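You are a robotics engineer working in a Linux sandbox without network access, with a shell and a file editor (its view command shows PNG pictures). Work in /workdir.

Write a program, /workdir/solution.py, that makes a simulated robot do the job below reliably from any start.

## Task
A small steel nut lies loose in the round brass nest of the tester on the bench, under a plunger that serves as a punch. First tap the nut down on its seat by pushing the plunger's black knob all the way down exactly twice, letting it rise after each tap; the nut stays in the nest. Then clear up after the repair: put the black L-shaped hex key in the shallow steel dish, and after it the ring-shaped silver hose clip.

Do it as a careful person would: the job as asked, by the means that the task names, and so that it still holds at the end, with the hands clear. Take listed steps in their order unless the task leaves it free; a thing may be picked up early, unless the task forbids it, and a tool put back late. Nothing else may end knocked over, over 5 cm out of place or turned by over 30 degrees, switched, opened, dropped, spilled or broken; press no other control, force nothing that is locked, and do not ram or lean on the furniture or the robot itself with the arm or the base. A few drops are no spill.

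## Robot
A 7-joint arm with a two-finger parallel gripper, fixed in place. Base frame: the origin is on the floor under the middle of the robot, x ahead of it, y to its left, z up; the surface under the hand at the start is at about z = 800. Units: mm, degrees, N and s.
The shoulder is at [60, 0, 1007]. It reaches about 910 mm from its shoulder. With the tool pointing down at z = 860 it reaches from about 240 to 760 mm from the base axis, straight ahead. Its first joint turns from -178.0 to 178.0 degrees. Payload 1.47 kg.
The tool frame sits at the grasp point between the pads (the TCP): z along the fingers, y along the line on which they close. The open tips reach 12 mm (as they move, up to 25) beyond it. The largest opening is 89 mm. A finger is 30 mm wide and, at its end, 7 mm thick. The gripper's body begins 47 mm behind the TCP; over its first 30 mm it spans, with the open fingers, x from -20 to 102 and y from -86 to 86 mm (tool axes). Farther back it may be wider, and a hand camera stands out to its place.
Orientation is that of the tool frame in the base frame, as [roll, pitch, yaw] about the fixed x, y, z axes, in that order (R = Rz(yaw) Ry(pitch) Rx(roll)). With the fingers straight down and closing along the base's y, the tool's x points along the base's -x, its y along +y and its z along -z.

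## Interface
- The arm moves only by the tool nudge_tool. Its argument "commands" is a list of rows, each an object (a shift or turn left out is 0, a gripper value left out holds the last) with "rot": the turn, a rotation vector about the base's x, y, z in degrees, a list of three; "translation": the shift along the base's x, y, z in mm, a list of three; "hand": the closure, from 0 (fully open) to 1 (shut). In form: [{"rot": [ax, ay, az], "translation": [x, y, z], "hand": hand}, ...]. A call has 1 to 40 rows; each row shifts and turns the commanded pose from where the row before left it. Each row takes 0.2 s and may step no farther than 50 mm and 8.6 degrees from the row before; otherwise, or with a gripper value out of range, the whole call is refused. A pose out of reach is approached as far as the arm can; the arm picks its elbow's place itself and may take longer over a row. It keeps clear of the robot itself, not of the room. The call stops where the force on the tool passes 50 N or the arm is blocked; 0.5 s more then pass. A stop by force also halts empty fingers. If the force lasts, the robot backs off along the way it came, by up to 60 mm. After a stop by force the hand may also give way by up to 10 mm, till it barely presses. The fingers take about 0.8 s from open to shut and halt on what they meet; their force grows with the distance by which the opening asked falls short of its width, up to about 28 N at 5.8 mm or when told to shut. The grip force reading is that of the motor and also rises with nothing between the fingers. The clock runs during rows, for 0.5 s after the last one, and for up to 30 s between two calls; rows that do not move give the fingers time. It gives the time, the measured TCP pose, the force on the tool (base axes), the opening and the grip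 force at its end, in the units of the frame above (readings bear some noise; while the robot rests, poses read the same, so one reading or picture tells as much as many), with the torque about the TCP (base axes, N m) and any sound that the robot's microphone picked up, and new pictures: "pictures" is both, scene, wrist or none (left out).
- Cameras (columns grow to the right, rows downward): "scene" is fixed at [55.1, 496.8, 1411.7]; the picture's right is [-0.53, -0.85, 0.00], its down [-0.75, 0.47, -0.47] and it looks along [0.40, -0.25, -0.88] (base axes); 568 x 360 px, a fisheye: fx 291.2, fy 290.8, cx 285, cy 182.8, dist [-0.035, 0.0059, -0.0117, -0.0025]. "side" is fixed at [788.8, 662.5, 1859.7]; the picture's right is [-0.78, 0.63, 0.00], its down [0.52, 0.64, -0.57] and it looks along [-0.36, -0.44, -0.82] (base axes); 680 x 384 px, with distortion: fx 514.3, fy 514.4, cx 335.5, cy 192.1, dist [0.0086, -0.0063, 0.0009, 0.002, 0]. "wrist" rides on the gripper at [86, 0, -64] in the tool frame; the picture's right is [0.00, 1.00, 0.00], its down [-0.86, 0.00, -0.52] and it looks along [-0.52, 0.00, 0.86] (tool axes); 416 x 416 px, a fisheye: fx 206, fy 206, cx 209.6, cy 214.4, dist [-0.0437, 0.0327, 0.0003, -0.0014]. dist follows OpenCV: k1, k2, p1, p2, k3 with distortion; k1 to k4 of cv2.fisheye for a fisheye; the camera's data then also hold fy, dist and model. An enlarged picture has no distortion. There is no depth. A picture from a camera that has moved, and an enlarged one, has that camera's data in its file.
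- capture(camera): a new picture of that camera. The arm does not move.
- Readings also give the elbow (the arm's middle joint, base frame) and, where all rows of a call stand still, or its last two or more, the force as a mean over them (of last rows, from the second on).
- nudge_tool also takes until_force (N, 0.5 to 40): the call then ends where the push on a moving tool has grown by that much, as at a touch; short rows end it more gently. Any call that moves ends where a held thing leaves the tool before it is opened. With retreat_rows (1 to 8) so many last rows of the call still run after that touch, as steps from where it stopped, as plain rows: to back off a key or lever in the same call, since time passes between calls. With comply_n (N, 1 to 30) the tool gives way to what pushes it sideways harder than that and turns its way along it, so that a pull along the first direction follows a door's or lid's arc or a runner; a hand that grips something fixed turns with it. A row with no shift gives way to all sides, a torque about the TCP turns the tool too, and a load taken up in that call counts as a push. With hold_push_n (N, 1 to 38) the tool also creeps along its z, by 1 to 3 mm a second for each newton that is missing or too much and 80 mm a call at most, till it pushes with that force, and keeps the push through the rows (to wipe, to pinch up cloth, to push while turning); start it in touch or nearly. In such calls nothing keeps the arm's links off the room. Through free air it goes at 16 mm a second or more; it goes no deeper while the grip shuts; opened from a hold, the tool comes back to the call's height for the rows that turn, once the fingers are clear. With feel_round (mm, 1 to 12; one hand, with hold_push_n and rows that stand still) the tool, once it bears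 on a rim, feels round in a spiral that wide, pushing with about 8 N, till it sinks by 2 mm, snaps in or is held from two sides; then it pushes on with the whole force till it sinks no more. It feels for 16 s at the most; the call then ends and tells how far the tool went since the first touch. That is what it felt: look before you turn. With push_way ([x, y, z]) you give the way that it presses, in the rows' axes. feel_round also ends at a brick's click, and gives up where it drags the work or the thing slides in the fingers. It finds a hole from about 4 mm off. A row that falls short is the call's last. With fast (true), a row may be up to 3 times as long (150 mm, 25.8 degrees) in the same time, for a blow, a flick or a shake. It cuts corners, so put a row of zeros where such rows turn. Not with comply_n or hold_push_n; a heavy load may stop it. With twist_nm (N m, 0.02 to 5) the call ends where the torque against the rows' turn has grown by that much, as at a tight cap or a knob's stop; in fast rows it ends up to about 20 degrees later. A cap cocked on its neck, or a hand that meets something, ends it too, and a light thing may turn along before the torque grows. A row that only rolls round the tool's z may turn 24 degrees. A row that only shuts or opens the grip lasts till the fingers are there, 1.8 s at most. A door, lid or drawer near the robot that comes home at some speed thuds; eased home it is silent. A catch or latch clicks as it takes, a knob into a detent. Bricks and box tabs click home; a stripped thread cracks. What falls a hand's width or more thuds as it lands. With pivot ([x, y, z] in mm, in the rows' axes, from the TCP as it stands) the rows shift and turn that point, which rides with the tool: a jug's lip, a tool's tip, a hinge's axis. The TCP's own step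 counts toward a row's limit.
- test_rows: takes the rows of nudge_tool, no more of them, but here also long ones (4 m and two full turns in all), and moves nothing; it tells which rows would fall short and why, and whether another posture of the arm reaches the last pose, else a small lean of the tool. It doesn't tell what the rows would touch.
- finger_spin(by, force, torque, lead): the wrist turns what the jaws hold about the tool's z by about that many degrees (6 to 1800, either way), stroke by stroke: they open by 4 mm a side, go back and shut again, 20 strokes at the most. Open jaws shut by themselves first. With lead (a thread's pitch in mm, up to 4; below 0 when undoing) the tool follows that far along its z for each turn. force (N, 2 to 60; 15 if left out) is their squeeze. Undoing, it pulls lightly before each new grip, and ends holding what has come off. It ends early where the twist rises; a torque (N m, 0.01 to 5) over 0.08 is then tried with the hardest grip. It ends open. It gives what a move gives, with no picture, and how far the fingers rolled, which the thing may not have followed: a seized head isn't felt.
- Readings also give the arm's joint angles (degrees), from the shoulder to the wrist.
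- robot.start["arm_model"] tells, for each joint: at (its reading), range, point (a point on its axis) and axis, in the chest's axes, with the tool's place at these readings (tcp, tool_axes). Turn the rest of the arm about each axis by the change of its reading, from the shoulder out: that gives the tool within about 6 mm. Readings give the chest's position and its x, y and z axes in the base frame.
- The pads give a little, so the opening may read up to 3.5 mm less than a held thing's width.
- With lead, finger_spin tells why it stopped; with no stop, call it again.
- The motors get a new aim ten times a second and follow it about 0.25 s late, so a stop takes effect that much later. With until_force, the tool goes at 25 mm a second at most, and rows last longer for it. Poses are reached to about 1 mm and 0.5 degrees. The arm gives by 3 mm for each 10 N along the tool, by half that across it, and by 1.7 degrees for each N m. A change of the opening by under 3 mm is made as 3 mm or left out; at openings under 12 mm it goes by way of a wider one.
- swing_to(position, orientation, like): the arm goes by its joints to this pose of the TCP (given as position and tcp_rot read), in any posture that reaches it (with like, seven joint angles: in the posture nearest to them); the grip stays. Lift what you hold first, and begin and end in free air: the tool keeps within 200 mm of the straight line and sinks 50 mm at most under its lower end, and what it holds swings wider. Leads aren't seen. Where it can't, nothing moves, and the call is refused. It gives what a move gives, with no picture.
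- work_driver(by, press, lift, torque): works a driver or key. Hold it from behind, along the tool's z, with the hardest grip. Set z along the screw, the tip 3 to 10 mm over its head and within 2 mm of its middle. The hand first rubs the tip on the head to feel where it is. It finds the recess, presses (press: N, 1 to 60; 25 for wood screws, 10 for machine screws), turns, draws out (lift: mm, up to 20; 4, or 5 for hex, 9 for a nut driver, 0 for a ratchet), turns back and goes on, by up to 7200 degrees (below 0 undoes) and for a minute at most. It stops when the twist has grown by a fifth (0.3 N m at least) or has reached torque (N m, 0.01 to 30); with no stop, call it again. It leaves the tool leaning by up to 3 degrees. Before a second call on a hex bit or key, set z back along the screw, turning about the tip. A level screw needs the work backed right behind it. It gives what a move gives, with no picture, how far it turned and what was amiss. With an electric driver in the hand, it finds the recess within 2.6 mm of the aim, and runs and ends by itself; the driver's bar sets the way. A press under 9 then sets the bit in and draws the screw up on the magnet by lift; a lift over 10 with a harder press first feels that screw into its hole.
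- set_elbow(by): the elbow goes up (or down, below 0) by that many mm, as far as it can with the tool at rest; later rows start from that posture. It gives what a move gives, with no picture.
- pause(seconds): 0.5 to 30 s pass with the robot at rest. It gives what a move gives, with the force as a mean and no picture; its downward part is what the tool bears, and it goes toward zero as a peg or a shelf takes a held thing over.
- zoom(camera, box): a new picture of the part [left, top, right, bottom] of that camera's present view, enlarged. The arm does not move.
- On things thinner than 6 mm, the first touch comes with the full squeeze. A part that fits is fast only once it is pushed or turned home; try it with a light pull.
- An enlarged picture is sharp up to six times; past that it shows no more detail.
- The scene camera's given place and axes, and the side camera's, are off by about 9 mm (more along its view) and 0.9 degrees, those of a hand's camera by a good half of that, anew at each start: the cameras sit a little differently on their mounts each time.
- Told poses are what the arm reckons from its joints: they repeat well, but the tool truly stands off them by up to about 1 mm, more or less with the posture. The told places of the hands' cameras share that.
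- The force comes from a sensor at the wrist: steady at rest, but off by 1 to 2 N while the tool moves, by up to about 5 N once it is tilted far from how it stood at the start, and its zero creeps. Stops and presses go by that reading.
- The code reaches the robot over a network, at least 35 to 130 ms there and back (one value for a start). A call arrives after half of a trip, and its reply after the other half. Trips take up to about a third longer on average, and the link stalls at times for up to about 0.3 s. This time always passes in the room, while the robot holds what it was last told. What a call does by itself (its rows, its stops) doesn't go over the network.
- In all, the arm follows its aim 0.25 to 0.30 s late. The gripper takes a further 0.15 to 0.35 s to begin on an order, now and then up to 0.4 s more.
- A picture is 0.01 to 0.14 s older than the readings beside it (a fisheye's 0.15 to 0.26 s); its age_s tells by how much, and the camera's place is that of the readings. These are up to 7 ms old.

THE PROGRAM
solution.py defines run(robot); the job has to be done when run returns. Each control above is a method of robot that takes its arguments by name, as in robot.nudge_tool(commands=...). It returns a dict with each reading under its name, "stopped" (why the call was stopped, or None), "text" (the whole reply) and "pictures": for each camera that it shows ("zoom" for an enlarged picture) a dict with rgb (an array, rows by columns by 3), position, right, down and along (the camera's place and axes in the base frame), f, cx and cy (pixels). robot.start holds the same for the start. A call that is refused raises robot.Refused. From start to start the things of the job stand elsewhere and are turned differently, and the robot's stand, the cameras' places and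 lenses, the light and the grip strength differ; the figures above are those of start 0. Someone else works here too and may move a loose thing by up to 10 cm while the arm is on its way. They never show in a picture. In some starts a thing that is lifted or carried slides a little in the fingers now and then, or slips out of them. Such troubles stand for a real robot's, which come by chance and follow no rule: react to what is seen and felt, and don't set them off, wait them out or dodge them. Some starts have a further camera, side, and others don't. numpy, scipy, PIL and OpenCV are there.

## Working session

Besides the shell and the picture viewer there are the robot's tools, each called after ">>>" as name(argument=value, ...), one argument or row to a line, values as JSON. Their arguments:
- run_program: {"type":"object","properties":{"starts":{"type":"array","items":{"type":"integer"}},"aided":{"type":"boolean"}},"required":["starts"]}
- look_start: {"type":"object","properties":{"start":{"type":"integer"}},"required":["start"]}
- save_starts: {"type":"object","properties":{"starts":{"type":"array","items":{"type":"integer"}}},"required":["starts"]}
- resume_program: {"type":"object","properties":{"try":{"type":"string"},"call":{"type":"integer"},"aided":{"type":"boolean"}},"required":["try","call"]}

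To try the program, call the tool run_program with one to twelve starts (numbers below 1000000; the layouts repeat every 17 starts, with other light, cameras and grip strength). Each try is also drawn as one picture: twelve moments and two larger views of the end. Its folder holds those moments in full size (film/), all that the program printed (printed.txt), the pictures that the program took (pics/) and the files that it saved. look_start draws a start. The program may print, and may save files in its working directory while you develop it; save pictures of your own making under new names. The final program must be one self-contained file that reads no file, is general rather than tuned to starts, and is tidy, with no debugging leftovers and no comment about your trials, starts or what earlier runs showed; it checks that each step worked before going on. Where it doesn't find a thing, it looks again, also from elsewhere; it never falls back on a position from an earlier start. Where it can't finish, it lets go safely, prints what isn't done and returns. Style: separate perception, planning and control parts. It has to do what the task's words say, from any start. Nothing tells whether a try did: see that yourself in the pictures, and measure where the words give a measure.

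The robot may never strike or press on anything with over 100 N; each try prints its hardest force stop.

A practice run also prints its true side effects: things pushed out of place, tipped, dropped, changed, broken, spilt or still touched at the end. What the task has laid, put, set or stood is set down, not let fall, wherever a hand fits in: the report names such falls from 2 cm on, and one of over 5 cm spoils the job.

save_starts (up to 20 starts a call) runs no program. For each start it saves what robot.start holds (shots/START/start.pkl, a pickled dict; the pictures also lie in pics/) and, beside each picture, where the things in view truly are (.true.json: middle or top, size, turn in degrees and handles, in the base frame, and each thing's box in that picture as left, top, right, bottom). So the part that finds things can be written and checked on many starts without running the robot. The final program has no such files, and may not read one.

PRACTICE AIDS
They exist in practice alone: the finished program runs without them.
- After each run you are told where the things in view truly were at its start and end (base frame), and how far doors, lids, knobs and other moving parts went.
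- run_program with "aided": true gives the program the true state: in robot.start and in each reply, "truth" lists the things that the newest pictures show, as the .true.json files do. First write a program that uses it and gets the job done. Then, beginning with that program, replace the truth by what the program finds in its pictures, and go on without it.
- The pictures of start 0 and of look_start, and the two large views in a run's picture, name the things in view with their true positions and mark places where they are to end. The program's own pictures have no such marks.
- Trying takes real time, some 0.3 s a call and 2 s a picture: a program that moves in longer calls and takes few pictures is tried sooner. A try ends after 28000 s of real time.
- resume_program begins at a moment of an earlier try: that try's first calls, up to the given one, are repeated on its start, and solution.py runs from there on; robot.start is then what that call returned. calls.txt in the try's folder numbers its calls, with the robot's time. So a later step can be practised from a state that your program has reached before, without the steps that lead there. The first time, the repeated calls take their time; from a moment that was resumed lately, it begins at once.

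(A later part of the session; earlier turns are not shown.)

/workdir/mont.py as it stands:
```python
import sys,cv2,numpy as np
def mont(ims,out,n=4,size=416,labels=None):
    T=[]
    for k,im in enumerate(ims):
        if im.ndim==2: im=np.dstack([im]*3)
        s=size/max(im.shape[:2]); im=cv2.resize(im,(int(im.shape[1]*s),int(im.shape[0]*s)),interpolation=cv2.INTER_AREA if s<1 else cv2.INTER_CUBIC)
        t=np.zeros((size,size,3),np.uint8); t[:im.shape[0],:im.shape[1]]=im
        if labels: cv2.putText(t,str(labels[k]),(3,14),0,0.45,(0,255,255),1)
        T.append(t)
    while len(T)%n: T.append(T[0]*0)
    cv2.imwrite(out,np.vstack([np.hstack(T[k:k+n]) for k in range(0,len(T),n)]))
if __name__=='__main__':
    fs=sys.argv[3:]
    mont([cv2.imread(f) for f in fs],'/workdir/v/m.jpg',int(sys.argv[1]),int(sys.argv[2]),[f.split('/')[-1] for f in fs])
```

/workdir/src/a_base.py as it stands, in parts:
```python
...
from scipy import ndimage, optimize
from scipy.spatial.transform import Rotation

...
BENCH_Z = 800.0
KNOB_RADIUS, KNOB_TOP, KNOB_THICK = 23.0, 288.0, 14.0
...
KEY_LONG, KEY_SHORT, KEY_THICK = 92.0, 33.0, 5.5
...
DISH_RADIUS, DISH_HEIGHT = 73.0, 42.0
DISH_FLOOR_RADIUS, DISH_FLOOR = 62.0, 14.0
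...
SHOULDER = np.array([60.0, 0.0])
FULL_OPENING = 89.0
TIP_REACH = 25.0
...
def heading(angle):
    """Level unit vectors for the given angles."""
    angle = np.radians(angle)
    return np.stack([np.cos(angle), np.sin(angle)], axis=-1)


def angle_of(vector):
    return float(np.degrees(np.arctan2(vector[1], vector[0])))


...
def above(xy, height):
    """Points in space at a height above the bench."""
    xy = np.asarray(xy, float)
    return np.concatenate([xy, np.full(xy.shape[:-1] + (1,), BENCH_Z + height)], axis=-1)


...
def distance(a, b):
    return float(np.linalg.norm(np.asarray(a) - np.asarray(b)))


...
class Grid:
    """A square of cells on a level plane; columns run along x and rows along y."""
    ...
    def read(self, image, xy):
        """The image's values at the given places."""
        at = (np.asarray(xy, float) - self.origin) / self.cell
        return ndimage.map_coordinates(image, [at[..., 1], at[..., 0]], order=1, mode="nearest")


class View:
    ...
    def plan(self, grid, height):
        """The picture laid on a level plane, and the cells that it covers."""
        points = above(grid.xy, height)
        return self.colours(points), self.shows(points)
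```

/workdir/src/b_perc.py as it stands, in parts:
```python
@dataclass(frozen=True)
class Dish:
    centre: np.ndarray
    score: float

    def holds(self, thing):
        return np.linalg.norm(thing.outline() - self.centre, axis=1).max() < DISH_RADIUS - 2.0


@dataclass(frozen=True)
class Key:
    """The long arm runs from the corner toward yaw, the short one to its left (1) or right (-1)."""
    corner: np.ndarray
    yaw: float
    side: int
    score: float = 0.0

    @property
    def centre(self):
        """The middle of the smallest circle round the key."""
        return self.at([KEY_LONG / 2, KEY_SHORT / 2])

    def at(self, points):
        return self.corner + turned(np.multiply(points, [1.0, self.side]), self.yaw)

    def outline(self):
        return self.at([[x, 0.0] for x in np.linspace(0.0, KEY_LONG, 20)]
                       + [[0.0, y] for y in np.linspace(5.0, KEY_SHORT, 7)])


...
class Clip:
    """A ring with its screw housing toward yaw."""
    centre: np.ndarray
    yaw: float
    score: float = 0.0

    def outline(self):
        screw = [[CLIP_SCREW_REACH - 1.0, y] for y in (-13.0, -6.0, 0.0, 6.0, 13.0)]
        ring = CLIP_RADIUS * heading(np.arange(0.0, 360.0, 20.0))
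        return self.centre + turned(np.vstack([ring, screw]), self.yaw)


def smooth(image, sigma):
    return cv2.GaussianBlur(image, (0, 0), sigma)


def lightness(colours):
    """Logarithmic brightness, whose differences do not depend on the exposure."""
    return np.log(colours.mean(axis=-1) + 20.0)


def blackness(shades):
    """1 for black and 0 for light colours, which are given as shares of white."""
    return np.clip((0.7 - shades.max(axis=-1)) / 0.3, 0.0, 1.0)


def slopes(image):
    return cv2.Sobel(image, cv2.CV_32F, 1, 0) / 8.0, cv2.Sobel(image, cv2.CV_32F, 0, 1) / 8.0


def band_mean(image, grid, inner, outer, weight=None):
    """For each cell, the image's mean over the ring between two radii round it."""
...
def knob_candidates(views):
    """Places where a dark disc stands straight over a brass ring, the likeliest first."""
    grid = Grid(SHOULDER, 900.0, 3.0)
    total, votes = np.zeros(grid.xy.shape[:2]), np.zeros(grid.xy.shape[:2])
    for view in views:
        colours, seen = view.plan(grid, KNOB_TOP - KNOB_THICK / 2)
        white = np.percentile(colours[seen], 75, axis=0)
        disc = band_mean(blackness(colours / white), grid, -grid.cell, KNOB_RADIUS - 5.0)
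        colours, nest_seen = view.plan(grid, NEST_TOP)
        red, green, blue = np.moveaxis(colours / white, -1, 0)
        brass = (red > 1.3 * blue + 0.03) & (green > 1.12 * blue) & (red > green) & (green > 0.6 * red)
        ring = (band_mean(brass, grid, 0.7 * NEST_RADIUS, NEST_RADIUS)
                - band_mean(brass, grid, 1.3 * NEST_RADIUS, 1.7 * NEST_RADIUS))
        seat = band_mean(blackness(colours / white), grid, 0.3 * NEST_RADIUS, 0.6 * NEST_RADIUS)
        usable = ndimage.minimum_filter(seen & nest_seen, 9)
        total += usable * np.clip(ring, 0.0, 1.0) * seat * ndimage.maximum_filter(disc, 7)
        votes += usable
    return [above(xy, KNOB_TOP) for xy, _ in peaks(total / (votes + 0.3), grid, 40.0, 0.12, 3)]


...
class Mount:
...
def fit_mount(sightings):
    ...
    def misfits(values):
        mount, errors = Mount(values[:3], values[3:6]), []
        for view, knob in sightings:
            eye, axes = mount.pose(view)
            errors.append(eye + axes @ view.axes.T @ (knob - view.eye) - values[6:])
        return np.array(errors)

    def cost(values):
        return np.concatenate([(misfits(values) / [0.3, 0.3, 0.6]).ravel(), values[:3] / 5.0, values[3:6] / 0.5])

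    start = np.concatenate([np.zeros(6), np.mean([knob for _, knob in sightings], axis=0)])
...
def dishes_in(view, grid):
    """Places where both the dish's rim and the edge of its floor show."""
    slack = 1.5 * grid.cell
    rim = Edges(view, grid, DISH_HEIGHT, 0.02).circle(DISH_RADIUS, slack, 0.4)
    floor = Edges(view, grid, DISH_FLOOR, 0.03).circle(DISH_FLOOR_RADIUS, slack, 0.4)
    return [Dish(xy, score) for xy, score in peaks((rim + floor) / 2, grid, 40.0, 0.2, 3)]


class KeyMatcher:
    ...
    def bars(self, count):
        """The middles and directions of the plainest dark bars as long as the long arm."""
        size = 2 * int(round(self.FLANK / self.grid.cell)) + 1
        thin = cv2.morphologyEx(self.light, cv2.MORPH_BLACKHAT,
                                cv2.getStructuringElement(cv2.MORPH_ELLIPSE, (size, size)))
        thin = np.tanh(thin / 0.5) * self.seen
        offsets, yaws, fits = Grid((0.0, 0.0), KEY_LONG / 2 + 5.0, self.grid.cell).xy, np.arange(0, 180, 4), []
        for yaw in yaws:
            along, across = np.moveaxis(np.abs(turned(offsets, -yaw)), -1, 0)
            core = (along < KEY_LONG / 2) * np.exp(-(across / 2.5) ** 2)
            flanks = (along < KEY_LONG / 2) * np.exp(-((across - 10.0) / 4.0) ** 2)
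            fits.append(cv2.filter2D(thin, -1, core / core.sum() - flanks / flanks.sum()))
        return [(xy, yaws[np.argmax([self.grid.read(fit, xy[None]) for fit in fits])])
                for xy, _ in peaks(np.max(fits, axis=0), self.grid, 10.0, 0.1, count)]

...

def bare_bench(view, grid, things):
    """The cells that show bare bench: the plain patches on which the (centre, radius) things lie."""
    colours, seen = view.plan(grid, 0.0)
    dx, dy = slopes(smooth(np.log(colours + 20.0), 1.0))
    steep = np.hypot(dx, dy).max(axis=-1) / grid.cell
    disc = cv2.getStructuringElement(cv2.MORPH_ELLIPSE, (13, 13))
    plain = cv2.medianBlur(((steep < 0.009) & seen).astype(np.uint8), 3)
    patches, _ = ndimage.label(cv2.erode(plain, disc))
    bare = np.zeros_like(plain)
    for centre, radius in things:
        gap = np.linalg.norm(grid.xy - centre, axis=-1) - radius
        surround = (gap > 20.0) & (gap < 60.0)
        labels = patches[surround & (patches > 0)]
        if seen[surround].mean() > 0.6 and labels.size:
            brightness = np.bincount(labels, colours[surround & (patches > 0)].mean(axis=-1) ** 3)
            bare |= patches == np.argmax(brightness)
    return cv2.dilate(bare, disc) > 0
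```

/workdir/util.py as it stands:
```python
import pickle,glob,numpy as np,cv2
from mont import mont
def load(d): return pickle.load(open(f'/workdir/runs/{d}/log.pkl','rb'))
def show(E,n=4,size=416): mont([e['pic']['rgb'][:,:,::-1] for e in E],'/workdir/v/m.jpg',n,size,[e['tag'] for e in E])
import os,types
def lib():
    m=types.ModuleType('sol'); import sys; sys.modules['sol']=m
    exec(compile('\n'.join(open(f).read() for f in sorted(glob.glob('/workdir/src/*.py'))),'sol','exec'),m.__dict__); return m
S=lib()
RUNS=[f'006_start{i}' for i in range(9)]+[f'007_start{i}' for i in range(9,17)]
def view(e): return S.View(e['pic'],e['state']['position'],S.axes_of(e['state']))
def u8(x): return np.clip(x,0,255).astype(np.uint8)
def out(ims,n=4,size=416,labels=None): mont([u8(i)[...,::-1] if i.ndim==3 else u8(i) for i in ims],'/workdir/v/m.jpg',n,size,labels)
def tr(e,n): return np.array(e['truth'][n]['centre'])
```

```bash
cd /workdir && python3 - <<'E'
s=open('src/b_perc.py').read()
i=s.index('def bare_bench')
s=s[:i]+'''def key_lies_at(view, key):
    """Whether the key's long arm shows from end to end where it is expected."""
    along, across = np.meshgrid(np.linspace(10.0, KEY_LONG - 10.0, 19), np.arange(-10.0, 10.5), indexing="ij")
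    light = lightness(view.colours(above(key.at(np.stack([along, across], axis=-1)), KEY_THICK / 2)))
    return (light.max(axis=1) - light[:, 5:-5].min(axis=1)).min() > 0.2


FINDERS = {Dish: dishes_in, Key: keys_in, Clip: clips_in}


def sighted(kind, view, place, dish):
    """The thing of a kind that a close view of a place shows beyond doubt, or None."""
    if kind is Dish:
        found = dishes_in(view, Grid(place, 190.0, 1.5))
    else:
        found = [thing for thing in FINDERS[kind](view, Grid(place, 140.0, 0.7))
                 if distance(thing.centre, dish.centre) > DISH_FLOOR_RADIUS - 10.0]
        if distance(place, dish.centre) < 140.0:
            found += [thing for thing in FINDERS[kind](view, Grid(dish.centre, 110.0, 0.7), DISH_FLOOR)
                      if distance(thing.centre, dish.centre) < DISH_FLOOR_RADIUS]
    return max((thing for thing in found if thing.score > kind.SURE), key=lambda thing: thing.score, default=None)


def likely_places(kind, views, bench=None):
    """Where overview pictures suggest a thing of a kind, the likeliest place first."""
    found = [thing for view in views for thing in FINDERS[kind](view, Grid(view.eye[:2], 380.0, 2.0))
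             if thing.score > 0.5 * kind.SURE and (bench is None or bench.surrounds(thing.centre))]

    def support(thing):
        return sum(other.score ** 4 for other in found if distance(other.centre, thing.centre) < 20.0)

    places = []
    for thing in sorted(found, key=lambda thing: (support(thing), thing.score), reverse=True):
        if all(distance(thing.centre, place) > 50.0 for place in places):
            places.append(thing.centre)
    return places[:3]


def disc(cells):
    return cv2.getStructuringElement(cv2.MORPH_ELLIPSE, (cells, cells))


def bare_bench(views, grid, dish):
    """The cells that show bare bench: the plain patch round the dish, followed from view to view."""
    gap = np.linalg.norm(grid.xy - dish.centre, axis=-1) - DISH_RADIUS
    votes, looks = np.zeros(gap.shape), np.zeros(gap.shape)
    for view in sorted(views, key=lambda view: distance(view.eye[:2], dish.centre)):
        colours, seen = view.plan(grid, 0.0)
        steep = np.hypot(*slopes(smooth(np.log(colours + 20.0), 1.0))).max(axis=-1) / grid.cell
        plain = cv2.medianBlur(((steep < 0.009) & seen).astype(np.uint8), 3)
        patches, count = ndimage.label(cv2.erode(plain, disc(13)))
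        if votes.any():
            chosen = np.bincount(patches[votes > 0], minlength=count + 1) > 300
        else:
            beside = (gap > 20.0) & (gap < 60.0) & (patches > 0)
            weight = np.bincount(patches[beside], colours[beside].mean(axis=-1) ** 3, count + 1)
            chosen = weight > 0.5 * weight.max()
        votes += cv2.dilate((chosen[patches] & (patches > 0)).astype(np.uint8), disc(13))
        looks += seen
    return votes >= np.clip(looks - 1, 1, 2)


class Bench:
    """A map of the bench: its front edge, the small clutter on it and the big, tall things."""
    BIG_AREA = 150.0 ** 2

    def __init__(self, views, dish):
        self.grid = Grid(SHOULDER, 800.0, 2.0)
        self.bare = bare_bench(views, self.grid, dish)
        rim = dish.centre + DISH_RADIUS * heading(np.arange(0.0, 360.0, 30.0))
        sides = ConvexHull(np.vstack([self.grid.xy[self.bare], rim])).equations
        self.front = sides[np.argmax(sides[:, :2] @ SHOULDER + sides[:, 2])]
        self.taken = ~self.bare & (self.inset(self.grid.xy) > 6.0)
        self.vacate([dish.centre], DISH_RADIUS + 20.0)

    def inset(self, xy):
        """How far places lie behind the front edge."""
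        return -(xy @ self.front[:2] + self.front[2])

    def surrounds(self, xy):
        """Whether a place lies amid bare bench."""
        return self.inset(xy) > 0 and self.bare[np.linalg.norm(self.grid.xy - xy, axis=-1) < 90.0].mean() > 0.2

    def vacate(self, points, margin):
        """Takes the footprint of a known thing off the map."""
        for point in points:
            self.taken &= np.linalg.norm(self.grid.xy - point, axis=-1) > margin
        blobs, _ = ndimage.label(cv2.morphologyEx(self.taken.astype(np.uint8), cv2.MORPH_OPEN, disc(11)))
        tall = (blobs > 0) & (np.bincount(blobs.ravel())[blobs] * self.grid.cell ** 2 > self.BIG_AREA)
        tall |= np.linalg.norm(self.grid.xy - SHOULDER, axis=-1) < FOOT_RADIUS
        self.gaps = [self.grid.cell * (ndimage.distance_transform_edt(~mask) - ndimage.distance_transform_edt(mask))
                     for mask in (blobs > 0, tall)]

    def clutter_gap(self, xy):
        """The distance from places to anything that stands on the bench, below zero inside it."""
        return self.grid.read(self.gaps[0], xy)

    def tall_gap(self, xy):
        """The distance from places to the tall things, below zero inside them."""
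        return self.grid.read(self.gaps[1], xy)
'''
s=s.replace('''class Dish:
    centre: np.ndarray
    score: float

''','''class Dish:
    NAME, SURE = "steel dish", 0.55
    centre: np.ndarray
    score: float

    def wall_gap(self, xy):
        """The distance from places to the dish's sloping wall."""
        radius = np.linalg.norm(xy - self.centre, axis=-1)
        return np.maximum(radius - DISH_RADIUS, DISH_FLOOR_RADIUS - radius)

    def level_at(self, xy):
        """The height of the ground at a place."""
        return DISH_FLOOR if distance(xy, self.centre) < DISH_RADIUS else 0.0

''')
s=s.replace('''(1) or right (-1)."""
''','''(1) or right (-1)."""
    NAME, SURE = "hex key", 0.6
''').replace('''housing toward yaw."""
''','''housing toward yaw."""
    NAME, SURE = "hose clip", 0.57
''')
s=s.replace('''        return np.concatenate([(misfits(values) / [0.3, 0.3, 0.6]).ravel(), values[:3] / 5.0, values[3:6] / 0.5])
''','''        expected = [*values[:3] / 5.0, *values[3:6] / 0.5, (values[8] - BENCH_Z - KNOB_TOP) / 1.0]
        return np.append(misfits(values) / [0.3, 0.3, 0.6], expected)
''')
s=s.replace('''        size = 2 * int(round(self.FLANK / self.grid.cell)) + 1
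        thin = cv2.morphologyEx(self.light, cv2.MORPH_BLACKHAT,
                                cv2.getStructuringElement(cv2.MORPH_ELLIPSE, (size, size)))
''','''        thin = cv2.morphologyEx(self.light, cv2.MORPH_BLACKHAT, disc(2 * round(self.FLANK / self.grid.cell) + 1))
''')
d='''def disc(cells):
    return cv2.getStructuringElement(cv2.MORPH_ELLIPSE, (cells, cells))


'''
s=s.replace(d,'').replace('def lightness(',d+'def lightness(')
s=s.replace('''        disc = band_mean(blackness(colours / white), grid, -grid.cell, KNOB_RADIUS - 5.0)''','''        knob = band_mean(blackness(colours / white), grid, -grid.cell, KNOB_RADIUS - 5.0)''').replace('ndimage.maximum_filter(disc, 7)','ndimage.maximum_filter(knob, 7)')
open('src/b_perc.py','w').write(s)
s=open('src/a_base.py').read()
s=s.replace("from scipy.spatial.transform","from scipy.spatial import ConvexHull\nfrom scipy.spatial.transform").replace("FULL_OPENING =","FOOT_RADIUS = 75.0\nFULL_OPENING =")
open('src/a_base.py','w').write(s)
E
cat > ev3.py <<'E'
from util import *
import time
ims=[];lab=[]
for r in RUNS:
    E=[e for e in load(r) if e['tag']=='survey'];V=[view(e) for e in E];t0=time.time()
    d=S.likely_places(S.Dish,V);dish=S.Dish(d[0],1);t1=time.time()
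    b=S.Bench(V,dish);t2=time.time()
    k=S.likely_places(S.Key,V,b);c=S.likely_places(S.Clip,V,b)
    f=lambda P,n:[round(S.distance(p,tr(E[-1],n)[:2])) for p in P]
    print(r,f(d,'steel parts dish'),f(k,'hex key'),f(c,'hose clip'),round(S.angle_of(-b.front[:2]),1),round(b.front[2]),np.round([t1-t0,t2-t1,time.time()-t2],1), np.round(V[0].tool.T@(V[0].eye-V[0].tcp)))
    g=S.Grid((400,130 if S.angle_of(-b.front[:2])>20 else 0),430,2)
    w=np.array([np.linalg.norm(g.xy-v.eye[:2],axis=-1)+1e4*~v.plan(g,0)[1] for v in V]).argmin(0)
    im=np.choose(w[...,None],[v.plan(g,0)[0] for v in V])
    im[b.clutter_gap(g.xy)<0]*=[1,1,.3];im[b.tall_gap(g.xy)<0]*=[1,.5,1];im[b.inset(g.xy)<0]*=[.5,.5,1.3]
    ims.append(im);lab.append(r)
out(ims,6,300,lab)
E
python3 ev3.py
```

```text
006_start0 [13, 447, 671] [12, 262, 163] [6, 206, 380] 45.5 299 [0.8 1.3 4.1] [ 86.  -0. -64.]
006_start1 [10, 667, 455] [5] [8] 44.6 312 [0.7 1.1 3.4] [ 86.  -1. -65.]
006_start2 [6, 297, 244] [5] [9, 477] 44.9 261 [0.7 1.1 3.7] [ 86.  -1. -65.]
006_start3 [6, 313, 323] [2] [12, 297, 309] -0.3 258 [0.5 0.8 3.3] [ 86.  -0. -64.]
006_start4 [7, 409, 256] [5, 575] [16, 351] 1.3 189 [0.6 0.8 3.2] [ 86.  -1. -64.]
006_start5 [7, 161, 472] [8, 200, 500] [11, 468] 1.6 200 [0.7 1.  3.9] [ 86.  -1. -65.]
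006_start6 [10, 305, 619] [10, 374] [7, 259] 46.4 253 [0.6 0.8 3.3] [ 86.  -1. -65.]
006_start7 [5, 387, 276] [6, 346] [5, 357, 280] 0.2 204 [0.5 0.8 3.2] [ 86.   0. -64.]
006_start8 [7, 508, 356] [12, 517] [4, 432] 44.9 310 [0.5 0.8 3.2] [ 86.   0. -64.]
007_start9 [2, 221, 697] [4] [5, 309] 45.2 257 [0.6 1.  3.4] [ 86.   0. -65.]
007_start10 [6, 799, 309] [5] [1, 317] 45.2 260 [0.8 1.  3.1] [ 87.   0. -65.]
007_start11 [4, 236, 500] [4] [7, 638] -0.0 206 [0.6 1.  4. ] [ 86.   0. -65.]
007_start12 [6, 500, 767] [7, 575, 416] [6, 279, 394] 44.6 254 [0.7 1.  4.2] [ 86.  -0. -65.]
007_start13 [5, 728, 428] [4] [2] 45.5 252 [0.6 1.  3.8] [ 87.  -1. -65.]
007_start14 [1, 641, 300] [5, 471] [7] 44.8 306 [0.7 1.1 4.1] [ 86.  -0. -65.]
007_start15 [3, 781, 572] [2, 335, 517] [7, 133] 45.1 306 [0.7 1.1 3.1] [ 87.   0. -64.]
007_start16 [8, 377, 604] [5] [1] 45.0 257 [0.5 0.9 3.1] [ 87.  -0. -64.]
```

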